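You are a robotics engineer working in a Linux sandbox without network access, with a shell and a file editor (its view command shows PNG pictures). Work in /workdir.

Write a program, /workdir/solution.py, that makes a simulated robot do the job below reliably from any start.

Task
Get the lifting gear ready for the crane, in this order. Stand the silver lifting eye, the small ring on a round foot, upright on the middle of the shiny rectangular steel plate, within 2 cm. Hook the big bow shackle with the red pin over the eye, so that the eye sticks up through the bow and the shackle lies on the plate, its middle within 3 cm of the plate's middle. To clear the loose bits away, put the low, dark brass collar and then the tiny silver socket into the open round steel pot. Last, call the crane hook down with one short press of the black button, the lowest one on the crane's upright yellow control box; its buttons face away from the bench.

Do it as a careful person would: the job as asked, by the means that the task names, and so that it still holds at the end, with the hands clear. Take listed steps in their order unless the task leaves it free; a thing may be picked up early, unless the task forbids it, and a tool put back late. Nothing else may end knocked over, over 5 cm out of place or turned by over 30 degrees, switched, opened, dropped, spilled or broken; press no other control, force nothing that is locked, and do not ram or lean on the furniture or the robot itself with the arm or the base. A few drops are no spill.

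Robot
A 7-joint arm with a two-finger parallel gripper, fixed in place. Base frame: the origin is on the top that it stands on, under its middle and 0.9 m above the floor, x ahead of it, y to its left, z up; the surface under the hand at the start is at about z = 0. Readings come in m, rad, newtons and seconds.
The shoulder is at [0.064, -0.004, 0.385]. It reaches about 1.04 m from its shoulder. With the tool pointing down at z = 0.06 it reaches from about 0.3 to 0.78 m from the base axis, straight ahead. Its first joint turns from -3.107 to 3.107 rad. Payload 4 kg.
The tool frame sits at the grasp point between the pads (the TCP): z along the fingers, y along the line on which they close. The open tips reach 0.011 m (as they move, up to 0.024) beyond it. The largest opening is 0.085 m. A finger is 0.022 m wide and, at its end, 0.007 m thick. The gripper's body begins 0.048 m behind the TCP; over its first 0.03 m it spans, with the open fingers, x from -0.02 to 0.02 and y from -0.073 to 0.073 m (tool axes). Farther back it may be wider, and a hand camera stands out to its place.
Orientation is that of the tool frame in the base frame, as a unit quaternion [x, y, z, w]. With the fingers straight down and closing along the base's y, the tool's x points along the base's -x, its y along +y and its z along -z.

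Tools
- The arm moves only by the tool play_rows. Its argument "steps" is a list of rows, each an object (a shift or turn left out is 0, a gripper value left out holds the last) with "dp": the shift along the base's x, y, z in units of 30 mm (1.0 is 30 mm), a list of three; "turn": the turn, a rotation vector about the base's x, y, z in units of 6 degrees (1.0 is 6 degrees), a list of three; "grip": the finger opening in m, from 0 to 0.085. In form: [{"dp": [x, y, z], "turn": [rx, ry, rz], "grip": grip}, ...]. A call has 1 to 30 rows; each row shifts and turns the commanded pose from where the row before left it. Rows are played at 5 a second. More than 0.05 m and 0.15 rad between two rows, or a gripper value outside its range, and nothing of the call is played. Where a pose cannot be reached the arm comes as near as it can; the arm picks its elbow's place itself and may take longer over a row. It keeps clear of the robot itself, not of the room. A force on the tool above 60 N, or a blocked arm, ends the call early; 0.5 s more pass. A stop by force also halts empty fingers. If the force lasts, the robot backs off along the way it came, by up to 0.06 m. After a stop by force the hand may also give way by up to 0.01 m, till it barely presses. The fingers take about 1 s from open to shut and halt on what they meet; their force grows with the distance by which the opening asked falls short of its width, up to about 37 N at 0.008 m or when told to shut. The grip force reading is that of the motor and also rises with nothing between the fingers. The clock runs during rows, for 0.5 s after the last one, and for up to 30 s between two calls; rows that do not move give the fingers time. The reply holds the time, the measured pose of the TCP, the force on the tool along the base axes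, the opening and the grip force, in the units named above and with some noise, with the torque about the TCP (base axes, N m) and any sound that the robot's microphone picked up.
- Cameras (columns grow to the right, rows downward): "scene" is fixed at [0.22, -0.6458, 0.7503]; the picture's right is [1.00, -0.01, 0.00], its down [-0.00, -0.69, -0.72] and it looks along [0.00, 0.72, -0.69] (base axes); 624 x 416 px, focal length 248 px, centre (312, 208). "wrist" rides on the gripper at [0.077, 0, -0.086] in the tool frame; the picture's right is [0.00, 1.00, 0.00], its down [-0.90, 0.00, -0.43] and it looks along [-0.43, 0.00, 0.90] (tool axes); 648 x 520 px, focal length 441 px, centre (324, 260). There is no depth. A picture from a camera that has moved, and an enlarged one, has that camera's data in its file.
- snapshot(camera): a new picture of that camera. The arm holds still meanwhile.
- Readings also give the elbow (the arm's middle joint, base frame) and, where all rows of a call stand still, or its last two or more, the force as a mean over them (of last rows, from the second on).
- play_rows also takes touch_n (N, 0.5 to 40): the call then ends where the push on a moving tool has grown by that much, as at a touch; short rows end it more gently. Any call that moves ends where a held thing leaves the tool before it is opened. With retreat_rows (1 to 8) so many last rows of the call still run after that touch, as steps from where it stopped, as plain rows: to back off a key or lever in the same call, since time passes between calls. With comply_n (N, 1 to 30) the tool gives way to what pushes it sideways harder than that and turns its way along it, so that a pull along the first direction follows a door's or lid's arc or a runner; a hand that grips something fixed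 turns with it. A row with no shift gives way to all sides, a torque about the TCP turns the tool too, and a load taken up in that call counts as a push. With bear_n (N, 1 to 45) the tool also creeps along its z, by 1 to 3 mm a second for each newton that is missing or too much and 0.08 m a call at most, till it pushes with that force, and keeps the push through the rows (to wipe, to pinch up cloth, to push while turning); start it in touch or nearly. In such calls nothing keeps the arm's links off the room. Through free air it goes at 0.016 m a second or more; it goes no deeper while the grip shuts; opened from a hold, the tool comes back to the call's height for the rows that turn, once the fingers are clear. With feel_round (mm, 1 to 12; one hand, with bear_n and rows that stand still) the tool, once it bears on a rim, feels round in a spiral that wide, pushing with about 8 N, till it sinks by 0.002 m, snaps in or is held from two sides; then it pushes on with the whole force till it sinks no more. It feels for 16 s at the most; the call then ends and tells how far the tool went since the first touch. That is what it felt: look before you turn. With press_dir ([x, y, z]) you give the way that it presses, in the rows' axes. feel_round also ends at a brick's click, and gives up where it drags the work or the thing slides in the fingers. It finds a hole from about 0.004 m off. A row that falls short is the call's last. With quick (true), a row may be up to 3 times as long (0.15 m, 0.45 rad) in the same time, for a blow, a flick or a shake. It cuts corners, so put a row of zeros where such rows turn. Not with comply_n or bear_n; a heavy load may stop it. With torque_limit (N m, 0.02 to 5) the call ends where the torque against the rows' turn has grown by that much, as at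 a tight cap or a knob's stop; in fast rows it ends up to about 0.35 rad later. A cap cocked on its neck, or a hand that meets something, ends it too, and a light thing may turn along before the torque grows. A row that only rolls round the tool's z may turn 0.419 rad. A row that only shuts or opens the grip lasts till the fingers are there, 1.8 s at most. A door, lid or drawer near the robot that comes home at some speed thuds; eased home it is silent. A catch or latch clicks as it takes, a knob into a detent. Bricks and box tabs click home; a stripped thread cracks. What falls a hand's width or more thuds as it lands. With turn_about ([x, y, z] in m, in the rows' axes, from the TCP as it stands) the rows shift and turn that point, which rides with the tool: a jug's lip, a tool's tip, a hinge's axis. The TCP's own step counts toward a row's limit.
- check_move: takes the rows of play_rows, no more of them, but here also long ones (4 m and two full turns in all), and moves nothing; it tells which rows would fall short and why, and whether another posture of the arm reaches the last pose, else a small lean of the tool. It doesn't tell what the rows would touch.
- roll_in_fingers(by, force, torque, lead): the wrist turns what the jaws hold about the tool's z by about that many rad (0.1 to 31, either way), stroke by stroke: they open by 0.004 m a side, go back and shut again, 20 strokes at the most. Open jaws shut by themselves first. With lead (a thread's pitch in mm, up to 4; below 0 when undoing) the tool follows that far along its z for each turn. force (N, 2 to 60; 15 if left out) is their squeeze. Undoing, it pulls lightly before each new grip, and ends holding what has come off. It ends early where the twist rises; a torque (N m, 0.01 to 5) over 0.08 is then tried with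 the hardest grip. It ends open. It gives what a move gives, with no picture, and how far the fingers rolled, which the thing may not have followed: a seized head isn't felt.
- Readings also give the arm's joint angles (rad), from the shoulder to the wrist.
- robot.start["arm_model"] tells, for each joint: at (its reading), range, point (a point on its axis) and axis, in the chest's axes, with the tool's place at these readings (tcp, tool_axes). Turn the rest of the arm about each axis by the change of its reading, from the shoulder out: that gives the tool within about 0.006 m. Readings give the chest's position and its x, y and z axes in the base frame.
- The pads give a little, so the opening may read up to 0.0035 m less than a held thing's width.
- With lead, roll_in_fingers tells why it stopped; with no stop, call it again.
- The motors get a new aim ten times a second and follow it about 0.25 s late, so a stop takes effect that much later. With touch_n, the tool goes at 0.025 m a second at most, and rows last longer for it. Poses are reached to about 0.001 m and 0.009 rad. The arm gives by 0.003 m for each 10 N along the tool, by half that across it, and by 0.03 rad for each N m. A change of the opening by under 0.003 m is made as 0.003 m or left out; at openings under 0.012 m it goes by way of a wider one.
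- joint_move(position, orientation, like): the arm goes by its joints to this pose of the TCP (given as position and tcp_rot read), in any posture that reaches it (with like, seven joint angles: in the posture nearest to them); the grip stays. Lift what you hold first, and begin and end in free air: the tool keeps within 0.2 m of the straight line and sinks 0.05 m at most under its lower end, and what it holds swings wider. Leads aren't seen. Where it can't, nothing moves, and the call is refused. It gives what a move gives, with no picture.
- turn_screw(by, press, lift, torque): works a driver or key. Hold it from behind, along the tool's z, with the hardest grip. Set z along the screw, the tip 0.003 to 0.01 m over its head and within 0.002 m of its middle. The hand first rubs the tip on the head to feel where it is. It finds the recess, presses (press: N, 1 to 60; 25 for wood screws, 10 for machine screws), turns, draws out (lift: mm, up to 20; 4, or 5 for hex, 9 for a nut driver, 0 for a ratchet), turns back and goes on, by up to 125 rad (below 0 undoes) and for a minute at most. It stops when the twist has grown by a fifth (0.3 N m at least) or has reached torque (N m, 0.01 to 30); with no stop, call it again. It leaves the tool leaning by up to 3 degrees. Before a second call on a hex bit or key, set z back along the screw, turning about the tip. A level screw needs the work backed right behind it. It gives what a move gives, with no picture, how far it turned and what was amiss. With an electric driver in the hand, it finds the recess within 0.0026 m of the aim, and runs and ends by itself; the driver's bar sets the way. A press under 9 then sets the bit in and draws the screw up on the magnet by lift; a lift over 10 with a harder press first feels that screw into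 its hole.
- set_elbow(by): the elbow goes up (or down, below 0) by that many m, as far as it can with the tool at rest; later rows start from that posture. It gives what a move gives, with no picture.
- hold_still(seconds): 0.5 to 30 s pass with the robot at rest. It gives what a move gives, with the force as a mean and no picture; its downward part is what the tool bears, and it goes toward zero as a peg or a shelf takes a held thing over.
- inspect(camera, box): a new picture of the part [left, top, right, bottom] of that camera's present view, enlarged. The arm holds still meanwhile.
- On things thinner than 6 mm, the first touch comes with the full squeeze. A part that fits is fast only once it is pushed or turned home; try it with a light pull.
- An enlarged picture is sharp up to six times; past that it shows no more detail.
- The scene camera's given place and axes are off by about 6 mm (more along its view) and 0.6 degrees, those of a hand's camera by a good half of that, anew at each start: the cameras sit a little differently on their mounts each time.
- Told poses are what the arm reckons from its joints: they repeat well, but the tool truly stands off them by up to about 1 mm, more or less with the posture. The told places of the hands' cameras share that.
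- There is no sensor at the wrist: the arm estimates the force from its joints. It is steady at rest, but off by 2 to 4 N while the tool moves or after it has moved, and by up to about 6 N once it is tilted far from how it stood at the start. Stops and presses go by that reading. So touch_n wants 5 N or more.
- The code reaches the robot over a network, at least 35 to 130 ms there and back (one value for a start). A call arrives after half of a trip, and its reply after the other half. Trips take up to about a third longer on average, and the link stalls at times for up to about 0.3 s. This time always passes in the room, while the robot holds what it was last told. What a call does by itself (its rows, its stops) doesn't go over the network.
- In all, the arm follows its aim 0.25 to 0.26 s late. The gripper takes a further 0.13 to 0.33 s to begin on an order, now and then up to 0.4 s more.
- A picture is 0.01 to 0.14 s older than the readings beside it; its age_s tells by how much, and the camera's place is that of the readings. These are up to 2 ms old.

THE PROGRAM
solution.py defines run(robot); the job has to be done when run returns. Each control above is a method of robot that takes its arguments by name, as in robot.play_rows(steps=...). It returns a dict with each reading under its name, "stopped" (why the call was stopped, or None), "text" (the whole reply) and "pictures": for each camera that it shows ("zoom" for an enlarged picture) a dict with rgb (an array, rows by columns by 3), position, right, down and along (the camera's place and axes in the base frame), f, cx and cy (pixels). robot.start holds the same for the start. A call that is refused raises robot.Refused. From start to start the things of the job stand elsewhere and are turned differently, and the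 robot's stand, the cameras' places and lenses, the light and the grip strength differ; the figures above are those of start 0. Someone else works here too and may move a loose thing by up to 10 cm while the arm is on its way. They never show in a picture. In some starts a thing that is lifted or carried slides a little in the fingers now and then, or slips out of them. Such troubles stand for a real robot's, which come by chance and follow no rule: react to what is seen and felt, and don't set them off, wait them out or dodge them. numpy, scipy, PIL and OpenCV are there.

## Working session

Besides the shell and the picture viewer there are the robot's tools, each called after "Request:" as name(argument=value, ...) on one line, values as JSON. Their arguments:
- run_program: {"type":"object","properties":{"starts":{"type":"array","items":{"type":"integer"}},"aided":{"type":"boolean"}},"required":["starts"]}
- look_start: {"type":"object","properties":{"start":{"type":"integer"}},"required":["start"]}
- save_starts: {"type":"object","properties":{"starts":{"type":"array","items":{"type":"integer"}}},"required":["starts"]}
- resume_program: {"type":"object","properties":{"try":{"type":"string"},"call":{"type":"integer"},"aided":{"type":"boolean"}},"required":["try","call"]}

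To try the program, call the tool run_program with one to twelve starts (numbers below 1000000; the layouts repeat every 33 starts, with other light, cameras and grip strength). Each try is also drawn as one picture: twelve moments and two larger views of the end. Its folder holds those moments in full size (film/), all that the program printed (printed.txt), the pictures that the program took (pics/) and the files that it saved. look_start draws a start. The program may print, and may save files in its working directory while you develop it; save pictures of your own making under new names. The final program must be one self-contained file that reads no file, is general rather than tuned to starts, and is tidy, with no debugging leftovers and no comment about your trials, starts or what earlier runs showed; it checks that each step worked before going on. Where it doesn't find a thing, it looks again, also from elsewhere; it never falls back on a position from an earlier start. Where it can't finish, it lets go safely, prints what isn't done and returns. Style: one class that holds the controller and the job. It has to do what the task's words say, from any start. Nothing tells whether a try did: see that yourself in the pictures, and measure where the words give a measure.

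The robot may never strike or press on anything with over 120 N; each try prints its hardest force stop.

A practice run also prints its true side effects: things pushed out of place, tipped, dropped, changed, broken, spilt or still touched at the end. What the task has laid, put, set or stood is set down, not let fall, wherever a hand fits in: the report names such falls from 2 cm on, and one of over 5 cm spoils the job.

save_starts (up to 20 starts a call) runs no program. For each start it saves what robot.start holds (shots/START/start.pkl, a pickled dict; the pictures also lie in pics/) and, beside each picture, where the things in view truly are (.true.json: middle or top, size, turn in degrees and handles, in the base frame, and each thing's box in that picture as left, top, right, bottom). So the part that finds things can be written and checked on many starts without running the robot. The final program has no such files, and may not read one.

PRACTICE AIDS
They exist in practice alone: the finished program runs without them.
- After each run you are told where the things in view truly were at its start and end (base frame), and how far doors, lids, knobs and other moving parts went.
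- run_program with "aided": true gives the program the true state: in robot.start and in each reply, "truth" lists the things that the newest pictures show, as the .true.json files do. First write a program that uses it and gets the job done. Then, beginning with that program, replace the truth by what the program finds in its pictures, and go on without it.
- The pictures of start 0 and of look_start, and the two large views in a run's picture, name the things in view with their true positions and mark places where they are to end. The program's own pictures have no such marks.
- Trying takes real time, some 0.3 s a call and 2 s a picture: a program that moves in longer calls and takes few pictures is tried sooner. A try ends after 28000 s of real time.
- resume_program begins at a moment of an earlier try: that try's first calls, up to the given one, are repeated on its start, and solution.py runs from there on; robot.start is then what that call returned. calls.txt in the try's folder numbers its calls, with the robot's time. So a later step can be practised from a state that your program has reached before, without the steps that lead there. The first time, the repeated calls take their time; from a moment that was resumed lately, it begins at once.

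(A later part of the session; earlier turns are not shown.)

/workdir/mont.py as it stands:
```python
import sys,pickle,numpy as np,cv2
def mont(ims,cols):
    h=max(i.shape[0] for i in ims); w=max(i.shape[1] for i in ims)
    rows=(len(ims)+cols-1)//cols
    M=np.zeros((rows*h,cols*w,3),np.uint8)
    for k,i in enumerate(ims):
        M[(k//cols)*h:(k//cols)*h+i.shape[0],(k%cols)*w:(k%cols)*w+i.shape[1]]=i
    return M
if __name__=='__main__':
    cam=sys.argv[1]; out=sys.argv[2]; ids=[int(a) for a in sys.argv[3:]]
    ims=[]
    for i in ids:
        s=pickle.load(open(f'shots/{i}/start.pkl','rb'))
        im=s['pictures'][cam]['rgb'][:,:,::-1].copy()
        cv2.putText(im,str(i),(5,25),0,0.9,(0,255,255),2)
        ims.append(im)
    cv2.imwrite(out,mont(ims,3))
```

```bash
cd /workdir && ls -R runs/003_start0 | head -60; cat runs/003_start0/calls.txt | cut -c1-200; python3 - <<'EOF'
import re
t=open('/workdir/runs/003_start0/printed.txt').read()
t=re.sub(r"'truth': \[.*?\}\], ","",t)
print(t[:7000])
EOF
```

```text
runs/003_start0:
calls.txt
film
film.png
pics
printed.txt
solution.py

runs/003_start0/film:
00_0s.png
01_0s.png
02_0s.png
03_6s.png
04_6s.png
05_6s.png
06_6s.png
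07_6s.png
08_6s.png
09_11s.png
10_11s.png
11_11s.png

runs/003_start0/pics:
000_scene.json
000_scene.png
000_wrist.json
000_wrist.png
002_wrist.json
002_wrist.png
003_zoom.json
003_zoom.png
004_zoom.json
004_zoom.png
011_zoom.json
011_zoom.png
013_zoom.json
013_zoom.png
015_zoom.json
015_zoom.png
017_zoom.json
017_zoom.png
1 0.9 s play_rows
2 1.0 s snapshot
3 1.1 s inspect
4 1.2 s inspect
5 1.2 s check_move
6 1.6 s check_move
7 2.6 s joint_move
8 4.2 s hold_still
9 5.5 s play_rows
10 5.6 s inspect
11 6.8 s play_rows
12 6.8 s inspect
13 8.0 s play_rows
14 8.1 s inspect
15 9.7 s play_rows
16 9.7 s inspect
17 10.5 s play_rows
['Refused', 'start']
1.1575984954833984 dict_keys(['stopped', 'text', 'time', 'position', 'tcp_rot', 'force', 'torque', 'opening', 'grasp_force', 'joint angles', 'elbow', "joints allow a turn about the tool's z of", 'chest position', 'chest axes', 'truth', 'pictures']) time: 0.9
position: [0.381, 0.3354, 0.4095]
tcp_rot: [0.0, 1.0, 0.001, 0.001]
force: [0.7, 0.0, -0.2]
torque: [-0.07, 0.25, -0.01]
opening: 0.0851
grasp_force: 0.0
joint angles: [0.707, 0.382, -0.147, 1.374, 0.056, 1.388, 2.288]
elbow: [0.182, 0.097, 0.7749]
joints allow a turn about the tool's z of: [6.283, -0.873]
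chest position: [-0.0, -0.0001, 0.3847]
chest axes: [[1.0, 0.0, 0.0], [0.0, 1.0, 0.0], [0.0, 0.0, 1.0]] <class 'dict'> []
0.6099123954772949 dict_keys(['stopped', 'text', 'taken', 'truth', 'pictures']) taken ['wrist']
0.5161924362182617 4.00 times; it has an f, cx and cy of its own {'zoom': {'position': array([0.3046, 0.3351, 0.496 ]), 'right': array([0.0012, 1.    , 0.0012]), 'down': array([ 0.9022, -0.0016,  0.4314]), 'along': array([ 4.314e-01,  5.000e-04, -9.022e-01]), 'f': 1763.6, 'cx': 96.0, 'cy': 520.0, 'age_s': 0.022, 'rgb': (520, 648, 3)}}
1.185659646987915 5.20 times; it has an f, cx and cy of its own {'zoom': {'position': array([ 0.22  , -0.6458,  0.7503]), 'right': array([ 1.    , -0.0062,  0.    ]), 'down': array([-0.0043, -0.6919, -0.722 ]), 'along': array([ 0.0045,  0.722 , -0.6919]), 'f': 1287.9, 'cx': 62.4, 'cy': 873.6, 'age_s': 0.023, 'rgb': (416, 624, 3)}}
{'stopped': None, 'text': 'would fall short: row 1 (row 1: joint 4 at its end (1 is at the shoulder); short by 0.359 m and 0.0 rad; no clear posture reaches the last pose from here)', 'would fall short': 'row 1 (row 1: joint 4 at its end (1 is at the shoulder); short by 0.359 m and 0.0 rad; no clear posture reaches the last pose from here)', 'pictures': {}}
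{'stopped': None, 'text': 'every row is in reach', 'every row is in reach': '', 'pictures': {}}
1.2066338062286377 {'stopped': None, 'text': 'time: 2.6\nposition: [0.4001, 0.2996, 0.3999]\ntcp_rot: [0.001, 1.0, 0.001, 0.0]\nforce: [-0.1, 0.4, 0.1]\ntorque: [0.0, 0.11, 0.05]\nopening: 0.0851\ngrasp_force: 0.0\njoint angles: [0.623, 0.361, -0.138, 1.436, 0.049, 1.346, 2.377]\nelbow: [0.183, 0.082, 0.7789]\nchest position: [-0.0, -0.0001, 0.3847]\nchest axes: [[1.0, 0.0, 0.0], [0.0, 1.0, 0.0], [0.0, 0.0, 1.0]]', 'time': 2.6, 'position': [0.4001, 0.2996, 0.3999], 'tcp_rot': [0.001, 1.0, 0.001, 0.0], 'force': [-0.1, 0.4, 0.1], 'torque': [0.0, 0.11, 0.05], 'opening': 0.0851, 'grasp_force': 0.0, 'joint angles': [0.623, 0.361, -0.138, 1.436, 0.049, 1.346, 2.377], 'elbow': [0.183, 0.082, 0.7789], 'chest position': [-0.0, -0.0001, 0.3847], 'chest axes': [[1.0, 0.0, 0.0], [0.0, 1.0, 0.0], [0.0, 0.0, 1.0]], 'pictures': {}}
{'stopped': None, 'text': 'time: 4.2\nposition: [0.3999, 0.3001, 0.3997]\ntcp_rot: [0.0, 1.0, 0.0, 0.0]\nforce: [-0.2, 0.6, 0.0]\nmean force: [-0.17, 0.55, 0.01]\ntorque: [-0.02, 0.1, 0.05]\nopening: 0.0851\ngrasp_force: 0.0\njoint angles: [0.627, 0.363, -0.138, 1.435, 0.051, 1.347, 2.375]\nelbow: [0.183, 0.082, 0.7789]\nchest position: [-0.0, -0.0001, 0.3847]\nchest axes: [[1.0, 0.0, 0.0], [0.0, 1.0, 0.0], [0.0, 0.0, 1.0]]', 'time': 4.2, 'position': [0.3999, 0.3001, 0.3997], 'tcp_rot': [0.0, 1.0, 0.0, 0.0], 'force': [-0.2, 0.6, 0.0], 'mean force': [-0.17, 0.55, 0.01], 'torque': [-0.02, 0.1, 0.05], 'opening': 0.0851, 'grasp_force': 0.0, 'joint angles': [0.627, 0.363, -0.138, 1.435, 0.051, 1.347, 2.375], 'elbow': [0.183, 0.082, 0.7789], 'chest position': [-0.0, -0.0001, 0.3847], 'chest axes': [[1.0, 0.0, 0.0], [0.0, 1.0, 0.0], [0.0, 0.0, 1.0]], 'pictures': {}}
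time: 5.5
position: [0.3999, 0.3001, 0.3997]
tcp_rot: [0.0, 1.0, 0.0, 0.0]
force: [-0.2, 0.5, 0.0]
mean force: [-0.16, 0.55, 0.0]
torque: [-0.01, 0.11, 0.06]
opening: 0.0605
grasp_force: 0.0
joint angles: [0.627, 0.363, -0.138, 1.435, 0.051, 1.347, 2.375]
elbow: [0.183, 0.082, 0.7789]
joints allow a turn about the tool's z of: [6.283, -1.571]
chest position: [-0.0, -0.0001, 0.3847]
chest axes: [[1.0, 0.0, 0.0], [0.0, 1.0, 0.0], [0.0, 0.0, 1.0]]
time: 6.8
position: [0.3999, 0.3001, 0.3997]
tcp_rot: [0.0, 1.0, 0.0, 0.0]
force: [-0.2, 0.6, 0.1]
mean force: [-0.18, 0.56, 0.01]
torque: [-0.02, 0.11, 0.06]
opening: 0.0364
grasp_force: 0.1
joint angles: [0.627, 0.363, -0.138, 1.435, 0.051, 1.347, 2.375]
elbow: [0.183, 0.082, 0.7789]
joints allow a turn about the tool's z of: [6.283, -1.571]
chest position: [-0.0, -0.0001, 0.3847]
chest axes: [[1.0, 0.0, 0.0], [0.0, 1.0, 0.0], [0.0, 0.0, 1.0]]
time: 8.0
position: [0.3999, 0.3001, 0.3997]
tcp_rot: [0.0, 1.0, 0.0, 0.0]
force: [-0.2, 0.5, 0.0]
mean force: [-0.2, 0.56, 0.03]
torque: [-0.01, 0.11, 0.06]
opening: 0.0185
grasp_force: 0.1
joint angles: [0.627, 0.363, -0.138, 1.435, 0.051, 1.347, 2.375]
elbow: [0.183, 0.082, 0.7789]
joints allow a turn about the tool's z of: [6.283, -1.571]
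chest position: [-0.0, -0.0001, 0.3847]
chest axes: [[1.0, 0.0, 0.0], [0.0, 1.0, 0.0], [0.0, 0.0, 1.0]]
time: 9.7
position: [0.3999, 0.3001, 0.3997]
tcp_rot: [0.0, 1.0, 0.0, 0.0]
force: [-0.3, 0.6, 0.0]
mean force: [-0.24, 0.54, 0.04]
torque: [-0.02, 0.09, 0.06]
opening: 0.0
grasp_force: 27.1
joint angles: [0.627, 0.363, -0.138, 1.435, 0.051, 1.347, 2.375]
elbow: [0.183, 0.082, 0.7789]
joints allow a turn about the tool's z of: [6.283, -1.571]
chest position: [-0.0, -0.0001, 0.3847]
chest axes: [[1.0, 0.0, 0.0], [0.0, 1.0, 0.0], [0.0, 0.0, 1.0]]
dict_keys(['stopped', 'text', 'time', 'position', 'tcp_rot', 'force', 'mean force', 'torque', 'opening', 'grasp_force', 'joint angles', 'elbow', "joints allow a turn about the tool's z of", 'chest position', 'chest axes', 'truth', 'pictures'])
```

```bash
cd /workdir && cat > exlib.py <<'EOF'
import numpy as np, pickle, time, cv2
from scipy.spatial.transform import Rotation as Rot
def frame(z, xhint):
    z=np.array(z,float); z/=np.linalg.norm(z)
    x=np.array(xhint,float); x-=z*(x@z); x/=np.linalg.norm(x)
    return np.column_stack([x,np.cross(z,x),z])
CAMP=np.array([0.077,0,-0.086]); CAMR=np.array([[0,1,0],[-0.9025,0,-0.4307],[-0.4307,0,0.9025]]).T
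class E:
    def __init__(s,robot):
        s.r=robot; s.st=robot.start; s.log=[]
        s.truth={}
        s.upd(robot.start)
    def upd(s,r):
        if 'position' in r:
            s.st=r; s.p=np.array(r['position']); s.R=Rot.from_quat(r['tcp_rot']).as_matrix()
        for t in r.get('truth',[]): s.truth[t['name']]=t
        if r.get('stopped'): print('STOPPED',r['stopped'])
        return r
    def move(s,p,R=None,grip=None,step=0.04,**kw):
        R=s.R if R is None else R
        dp=np.array(p)-s.p; rv=Rot.from_matrix(R@s.R.T).as_rotvec()
        n=int(max(1,np.ceil(np.linalg.norm(dp)/step),np.ceil(np.linalg.norm(rv)/0.14)))
        row={'dp':list(dp/n/0.03),'turn':list(np.degrees(rv)/n/6)}
        if grip is not None: row['grip']=grip
        while n>0:
            r=s.upd(s.r.play_rows(steps=[row]*min(n,30),**kw)); n-=30
            if r['stopped']: break
        return r
    def grip(s,g): return s.upd(s.r.play_rows(steps=[{'grip':g}]))
    def snap(s,cam='wrist',tag='',box=None):
        r=s.upd(s.r.snapshot(camera=cam) if box is None else s.r.inspect(camera=cam,box=[int(b) for b in box]))
        pic=list(r['pictures'].values())[0]
        s.log.append(dict(tag=tag,pic=pic,p=s.p.copy(),R=s.R.copy(),opening=s.st['opening'],truth=r.get('truth'),q=s.st['joint angles']))
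        return pic
    def save(s): pickle.dump(s.log,open('log.pkl','wb'))
    def look(s,target,campos,xhint):
        along=np.array(target)-campos; along/=np.linalg.norm(along)
        up=np.array(xhint,float); up-=along*(up@along); up/=np.linalg.norm(up)
        C=np.column_stack([np.cross(-up,along),-up,along])
        R=C@CAMR.T
        return np.array(campos)-R@CAMP,R
def proj(pic,P):
    d=np.array(P)-pic['position']
    z=d@pic['along']
    return np.stack([pic['cx']+pic['f']*(d@pic['right'])/z,pic['cy']+pic['f']*(d@pic['down'])/z],-1)
EOF
cat exlib.py > solution.py; cat >> solution.py <<'EOF'
def run(robot):
    e=E(robot); sc=robot.start['pictures']['scene']
    P=np.array([0.45,0.0,0.50])
    d=P-sc['position']; d[2]=0; d/=np.linalg.norm(d)
    def shot(tag,c,w):
        u=proj(sc,c); e.snap('scene',tag,[u[0]-w*1.5,u[1]-w,u[0]+w*1.5,u[1]+w])
    e.move(e.p+[0,0,0.14])
    e.move(P,frame([0,0,-1],-d))
    for g in [0.085,0.05,0.034,0.018,0.0]:
        e.grip(g); shot(f'front{g}',P+[0,0,0.06],38); e.snap('wrist',f'w{g}')
    e.move(P,frame([0,0,-1],np.cross([0,0,1],d)))
    shot('side0',P+[0,0,0.06],38); shot('sidebig',P+[0,0,0.17],80)
    e.grip(0.085); shot('side85',P+[0,0,0.06],38)
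    e.move(P,frame([0,0,-1],-d))
    shot('frontbig',P+[0,0,0.17],80)
    e.move([0.45,0.25,0.35],frame([0,0,-1],[-1,-0.5,0]))
    for n in ['lifting eye','big bow shackle','brass collar','oil pot','socket']:
        c=np.array(e.truth[n]['centre']); rad=np.array([c[0]-0.06,c[1],0]); rad/=np.linalg.norm(rad)
        if n=='big bow shackle':
            p,R=e.look(c,c+[0,0,0.33]+0.02*rad,-rad)
            p2,R2=e.look(c,c+[0,0,0.28]+0.15*rad,-rad)
        elif n=='oil pot':
            p,R=e.look(c,c+[0,0,0.33]-0.12*rad,-rad)
            p2,R2=e.look(c,c+[0,0,0.25]-0.25*rad,-rad)
        else:
            p,R=e.look(c,c+[0,0,0.28]-0.04*rad,-rad)
            p2,R2=e.look(c,c+[0,0,0.2]-0.2*rad,-rad)
        for pp,RR,k in [(p,R,'a'),(p2,R2,'b')]:
            r=e.move(pp,RR); print(n,k,np.round(e.p-pp,4))
            pic=e.snap('wrist',n+k)
            u=proj(pic,c); w=120 if n in('big bow shackle',) else 80 if n=='oil pot' else 55
            e.snap('wrist',n+k+'z',[u[0]-w*1.246,u[1]-w,u[0]+w*1.246,u[1]+w])
        e.move(e.p+[0,0,0.1])
    e.save()
EOF
```

```text
(no output)
```

Request:
run_program(starts=[11], aided=true)

```text
start 11: the program ran to its end; ended at 50 s after 60 calls; force stops 0; side effects: none; picture: runs/004_start11/film.png
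truly, at the start (base frame, m): lifting eye middle [0.381, 0.452, 0.031], turned 4.0 degrees; jig plate middle [0.504, 0.252, 0.01], turned -114.0 degrees; big bow shackle middle [0.261, 0.129, 0.014], turned -45.0 degrees; brass collar middle [0.344, 0.289, 0.01], turned -71.0 degrees; oil pot middle [0.638, 0.526, 0.04], turned -164.0 degrees; socket middle [0.558, 0.124, 0.014], turned 82.0 degrees; crane emergency stop middle [0.762, 0.098, 0.31], slid to 0.0 (shut 0.0, open 0.012)
truly, at the end (base frame, m): lifting eye middle [0.381, 0.452, 0.031], turned 4.0 degrees; jig plate middle [0.504, 0.252, 0.01], turned -114.0 degrees; big bow shackle middle [0.261, 0.129, 0.014], turned -45.0 degrees; brass collar middle [0.344, 0.289, 0.01], turned -71.0 degrees; oil pot middle [0.638, 0.526, 0.04], turned -164.0 degrees; socket middle [0.558, 0.124, 0.014], turned 82.0 degrees; crane emergency stop middle [0.762, 0.098, 0.31], slid to 0.0 (shut 0.0, open 0.012)
truly, parts that move: crane emergency stop slides from 0 (shut) to 12 (open) mm: 0 at the start, 0 to 0 on the way, 0 at the end; crane hook turns from 0 (shut) to 360 (open) degrees: 0 at the start, 0 to 0 on the way, 0 at the end; crane hook latch turns from 0 (shut) to 45 (open) degrees: -0 at the start, -0 to -0 on the way, -0 at the end; crane hoist down button slides from 0 (shut) to 5 (open) mm: -0 at the start, -0 to -0 on the way, -0 at the end; crane hoist up button slides from 0 (shut) to 5 (open) mm: -0 at the start, -0 to -0 on the way, -0 at the end; dot marker mark button slides from 0 (shut) to 5 (open) mm: -0 at the start, -0 to -0 on the way, -0 at the end; main bench gauge drawer slides from 0 (shut) to 400 (open) mm: 0 at the start, 0 to 0 on the way, 0 at the end; dot marker stylus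 slides from 0 (shut) to 58 (open) mm: 0 at the start, 0 to 0 on the way, 0 at the end
lifting eye a [-0.0008 -0.0005 -0.0001]
lifting eye b [ 0.0006 -0.0006  0.0007]
big bow shackle a [-0.0004 -0.0009 -0.0003]
big bow shackle b [0.0002 0.0002 0.0007]
brass collar a [-0.0004  0.0001 -0.0008]
brass collar b [0.0052 0.0055 0.0021]
oil pot a [-0.033  -0.0265 -0.0021]
oil pot b [0.0005 0.0008 0.0003]
socket a [ 0.     -0.0008 -0.0005]
socket b [0.0005 0.0009 0.0002]
```

```bash
cd /workdir && cat > showlog.py <<'EOF'
import sys,pickle,cv2,re
from mont import mont
L=pickle.load(open(sys.argv[1]+'/log.pkl','rb'))
ims=[]
for l in L:
    if re.search(sys.argv[2],l['tag']):
        im=l['pic']['rgb'][:,:,::-1].copy(); cv2.putText(im,l['tag'],(5,20),0,0.6,(0,255,255),2); ims.append(im)
cv2.imwrite('view/m.png',mont(ims,int(sys.argv[3]) if len(sys.argv)>3 else 3))
EOF
python3 showlog.py runs/004_start11 '^(front|side)' ; cp view/m.png view/m1.png; python3 showlog.py runs/004_start11 'z$' 4
```

```text
(no output)
```

View /workdir/view/m1.png

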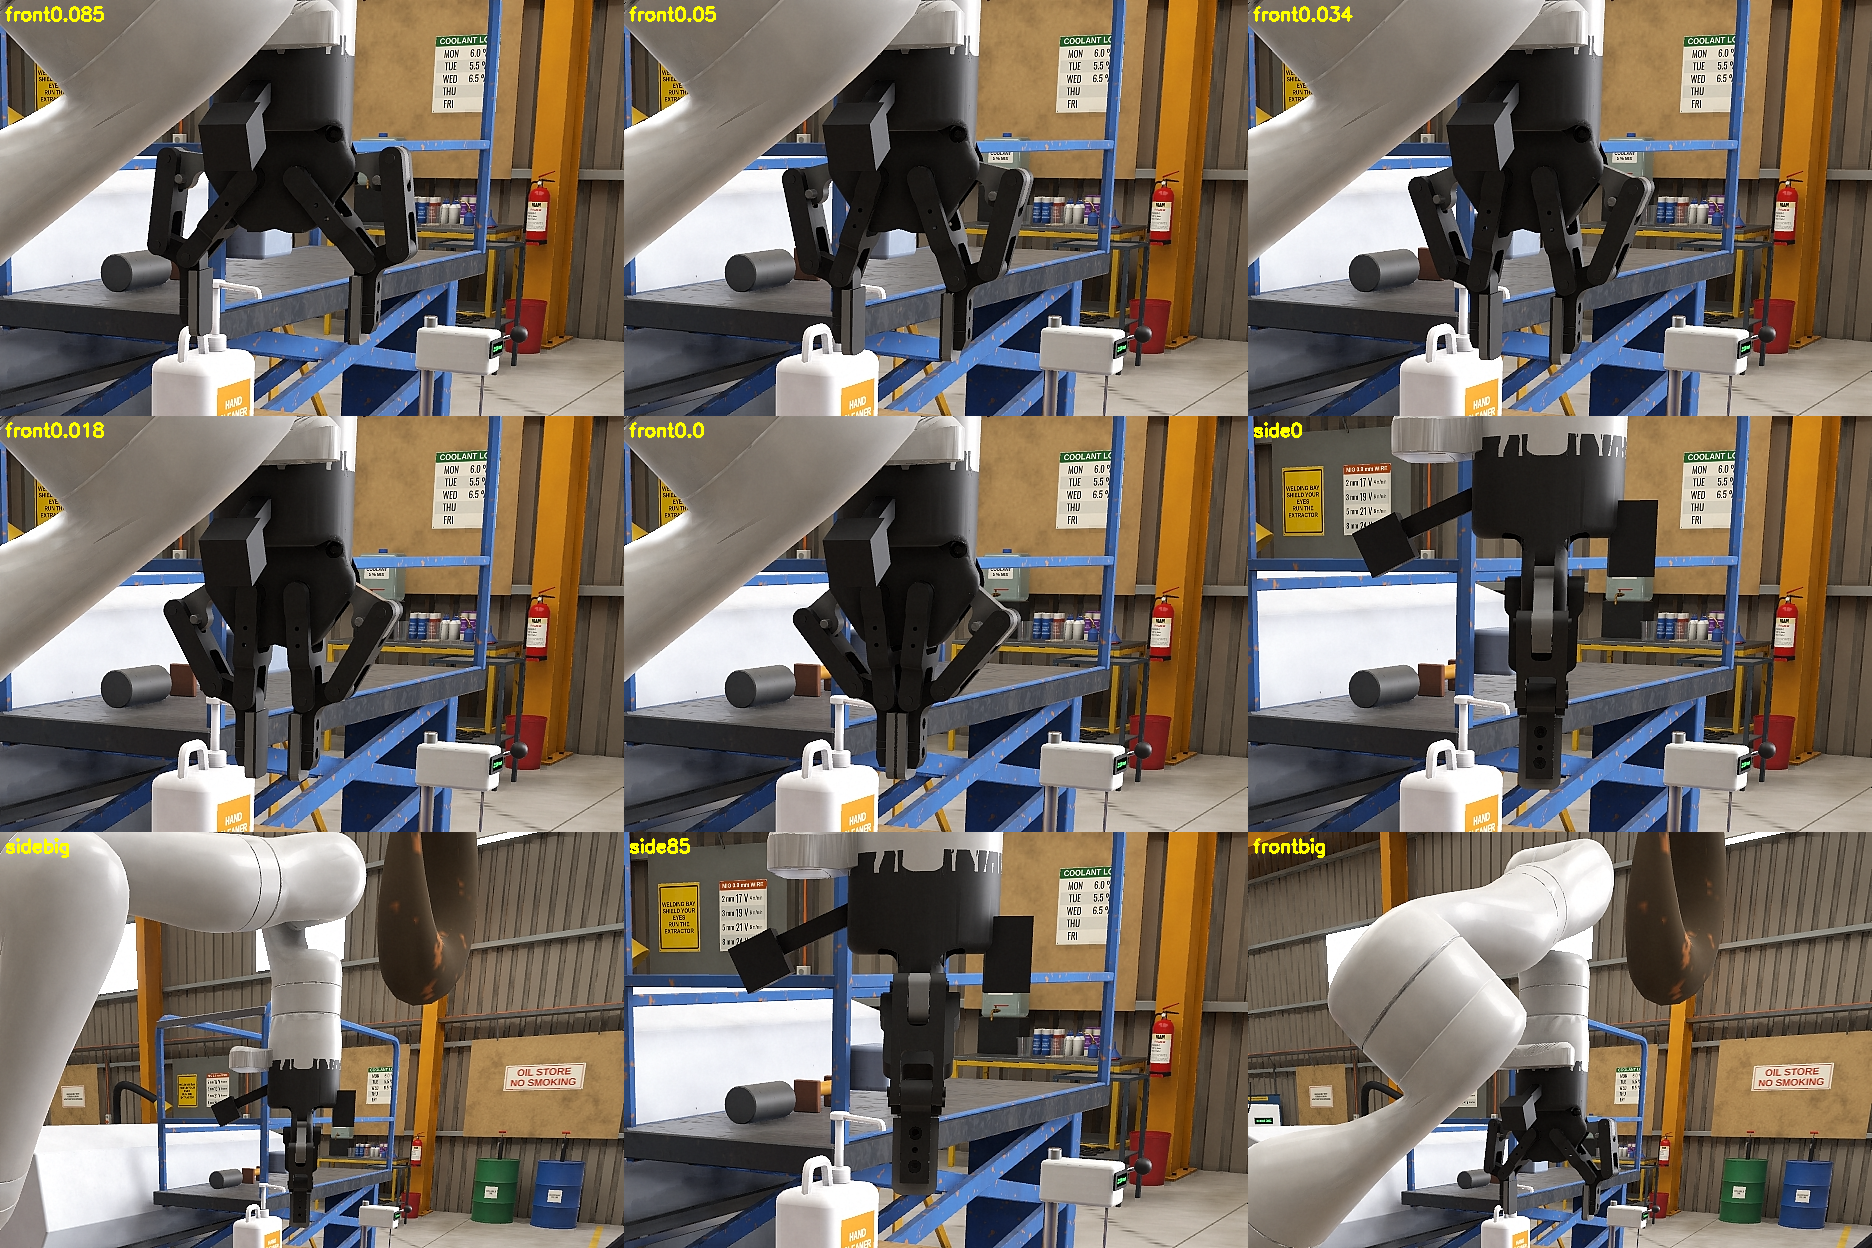

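View /workdir/view/m.png

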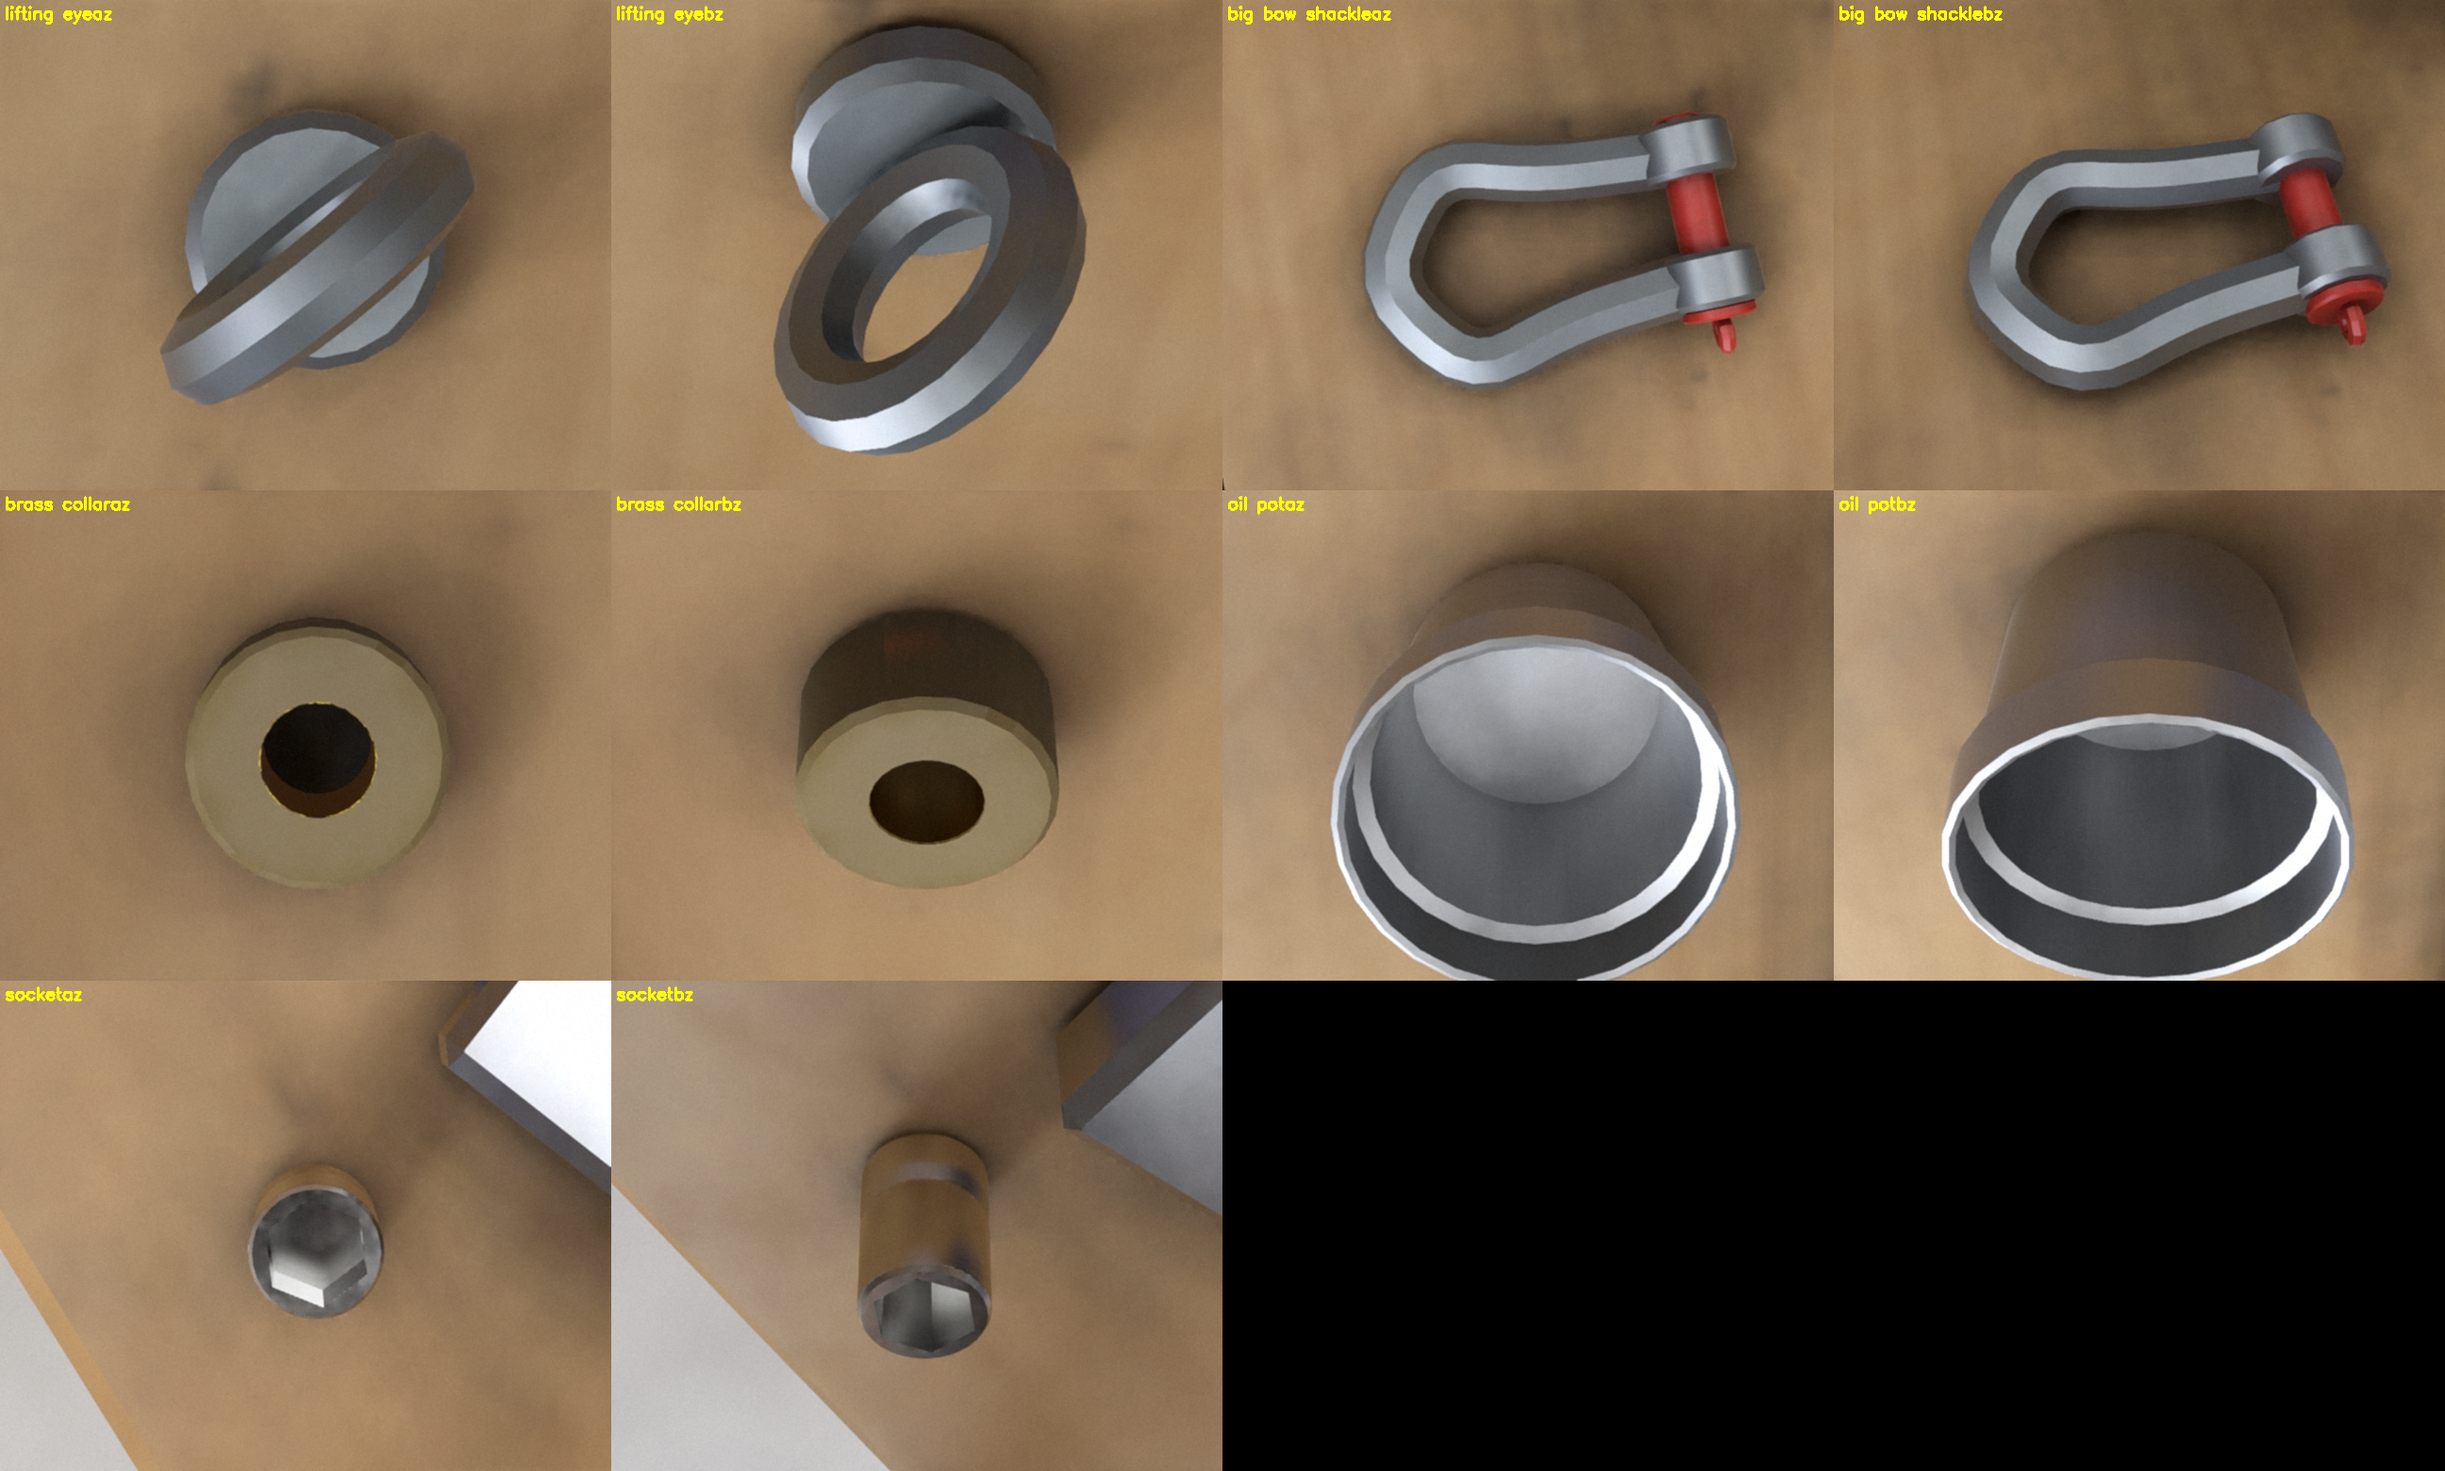

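```bash
cd /workdir && cat > meas.py <<'EOF'
import numpy as np,cv2,pickle
from exlib import proj
from mont import mont
def ortho(pic,o,a,b,ar,br,res,grid=0.01,gamma=1.0):
    A=np.arange(ar[0],ar[1],res);B=np.arange(br[0],br[1],res)
    P=np.array(o)+A[None,:,None]*np.array(a)+B[:,None,None]*np.array(b)
    uv=(proj(pic,P)-0.5).astype(np.float32)
    im=cv2.remap(pic['rgb'][:,:,::-1],uv[...,0],uv[...,1],cv2.INTER_CUBIC)
    im=(255*(im/255.)**gamma).astype(np.uint8)
    ov=im.copy()
    for g in np.arange(np.ceil(ar[0]/grid-1e-6),ar[1]/grid):
        x=int(round((g*grid-ar[0])/res)); cv2.line(ov,(x,0),(x,len(B)),(0,255,0) if g else (0,0,255),1); cv2.putText(im,'%d'%round(g*grid*1000),(x+1,10),0,0.35,(0,255,255),1);cv2.putText(ov,'%d'%round(g*grid*1000),(x+1,10),0,0.35,(0,255,255),1)
    for g in np.arange(np.ceil(br[0]/grid-1e-6),br[1]/grid):
        y=int(round((g*grid-br[0])/res)); cv2.line(ov,(0,y),(len(A),y),(0,255,0) if g else (0,0,255),1); cv2.putText(im,'%d'%round(g*grid*1000),(0,y-1),0,0.35,(0,255,255),1);cv2.putText(ov,'%d'%round(g*grid*1000),(0,y-1),0,0.35,(0,255,255),1)
    return cv2.addWeighted(im,0.65,ov,0.35,0)
if __name__=='__main__':
    L={l['tag']:l for l in pickle.load(open('runs/004_start11/log.pkl','rb'))}
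    ims=[]
    for t in ['front0.034','front0.0']:
        l=L[t]; ims.append(ortho(l['pic'],l['p'],-l['R'][:,1],l['R'][:,2],(-0.09,0.09),(-0.14,0.04),0.0003,gamma=0.5))
    l=L['side0']; ims.append(ortho(l['pic'],l['p'],l['R'][:,0],l['R'][:,2],(-0.07,0.11),(-0.14,0.04),0.0003,gamma=0.5))
    l=L['big bow shackleaz']; a=np.radians(-45); u=[np.cos(a),np.sin(a),0]; v=[np.sin(a),-np.cos(a),0]
    ims.append(ortho(l['pic'],[0.261,0.129,0.014],u,v,(-0.09,0.09),(-0.09,0.09),0.0003))
    l=L['oil potaz']; ims.append(ortho(l['pic'],[0.638,0.526,0.08],[1,0,0],[0,-1,0],(-0.06,0.06),(-0.06,0.06),0.0002))
    l=L['lifting eyeaz']; a=np.radians(4); u=[np.cos(a),np.sin(a),0]; v=[np.sin(a),-np.cos(a),0]
    ims.append(ortho(l['pic'],[0.381,0.452,0.01],u,v,(-0.036,0.036),(-0.036,0.036),0.00012))
    l=L['lifting eyebz']; ims.append(ortho(l['pic'],[0.381,0.452,0.0],u,[0,0,-1],(-0.045,0.045),(-0.075,0.015),0.00015))
    l=L['brass collaraz']; ims.append(ortho(l['pic'],[0.344,0.289,0.02],[1,0,0],[0,-1,0],(-0.03,0.03),(-0.03,0.03),0.0001))
    l=L['socketaz']; ims.append(ortho(l['pic'],[0.558,0.124,0.028],[1,0,0],[0,-1,0],(-0.03,0.03),(-0.03,0.03),0.0001))
    cv2.imwrite('view/m.png',mont(ims,3))
    seen=set()
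    for l in L.values():
        for t in l['truth']:
            if t['name'] not in seen and 'crane' in t['name']: seen.add(t['name']); print(t)
EOF
python3 meas.py
```

```text
{'name': 'crane emergency stop', 'centre': [0.762, 0.098, 0.31], 'handles': [[0.768, 0.092, 0.31]], 'moves': 'slides', 'axis': [-0.71, 0.71, 0.0], 'now': 0.0, 'shut_open': [0.0, 0.012]}
{'name': 'crane hook', 'centre': [0.623, 0.085, 0.871], 'moves': 'turns', 'axis': [0.0, 0.0, 1.0], 'pivot': [0.603, 0.066, 1.135], 'now': 0.0, 'shut_open': [0.0, 360.0]}
{'name': 'crane hook latch', 'centre': [0.58, 0.043, 0.92], 'moves': 'turns', 'axis': [0.71, -0.71, 0.0], 'pivot': [0.593, 0.055, 0.938], 'now': -0.0, 'shut_open': [0.0, 45.0]}
{'name': 'crane hoist down button', 'centre': [0.743, 0.116, 0.16], 'handles': [[0.748, 0.111, 0.16]], 'moves': 'slides', 'axis': [-0.71, 0.71, 0.0], 'now': -0.0, 'shut_open': [0.0, 0.005]}
{'name': 'crane hoist up button', 'centre': [0.743, 0.116, 0.23], 'handles': [[0.748, 0.111, 0.23]], 'moves': 'slides', 'axis': [-0.71, 0.71, 0.0], 'now': -0.0, 'shut_open': [0.0, 0.005]}
```

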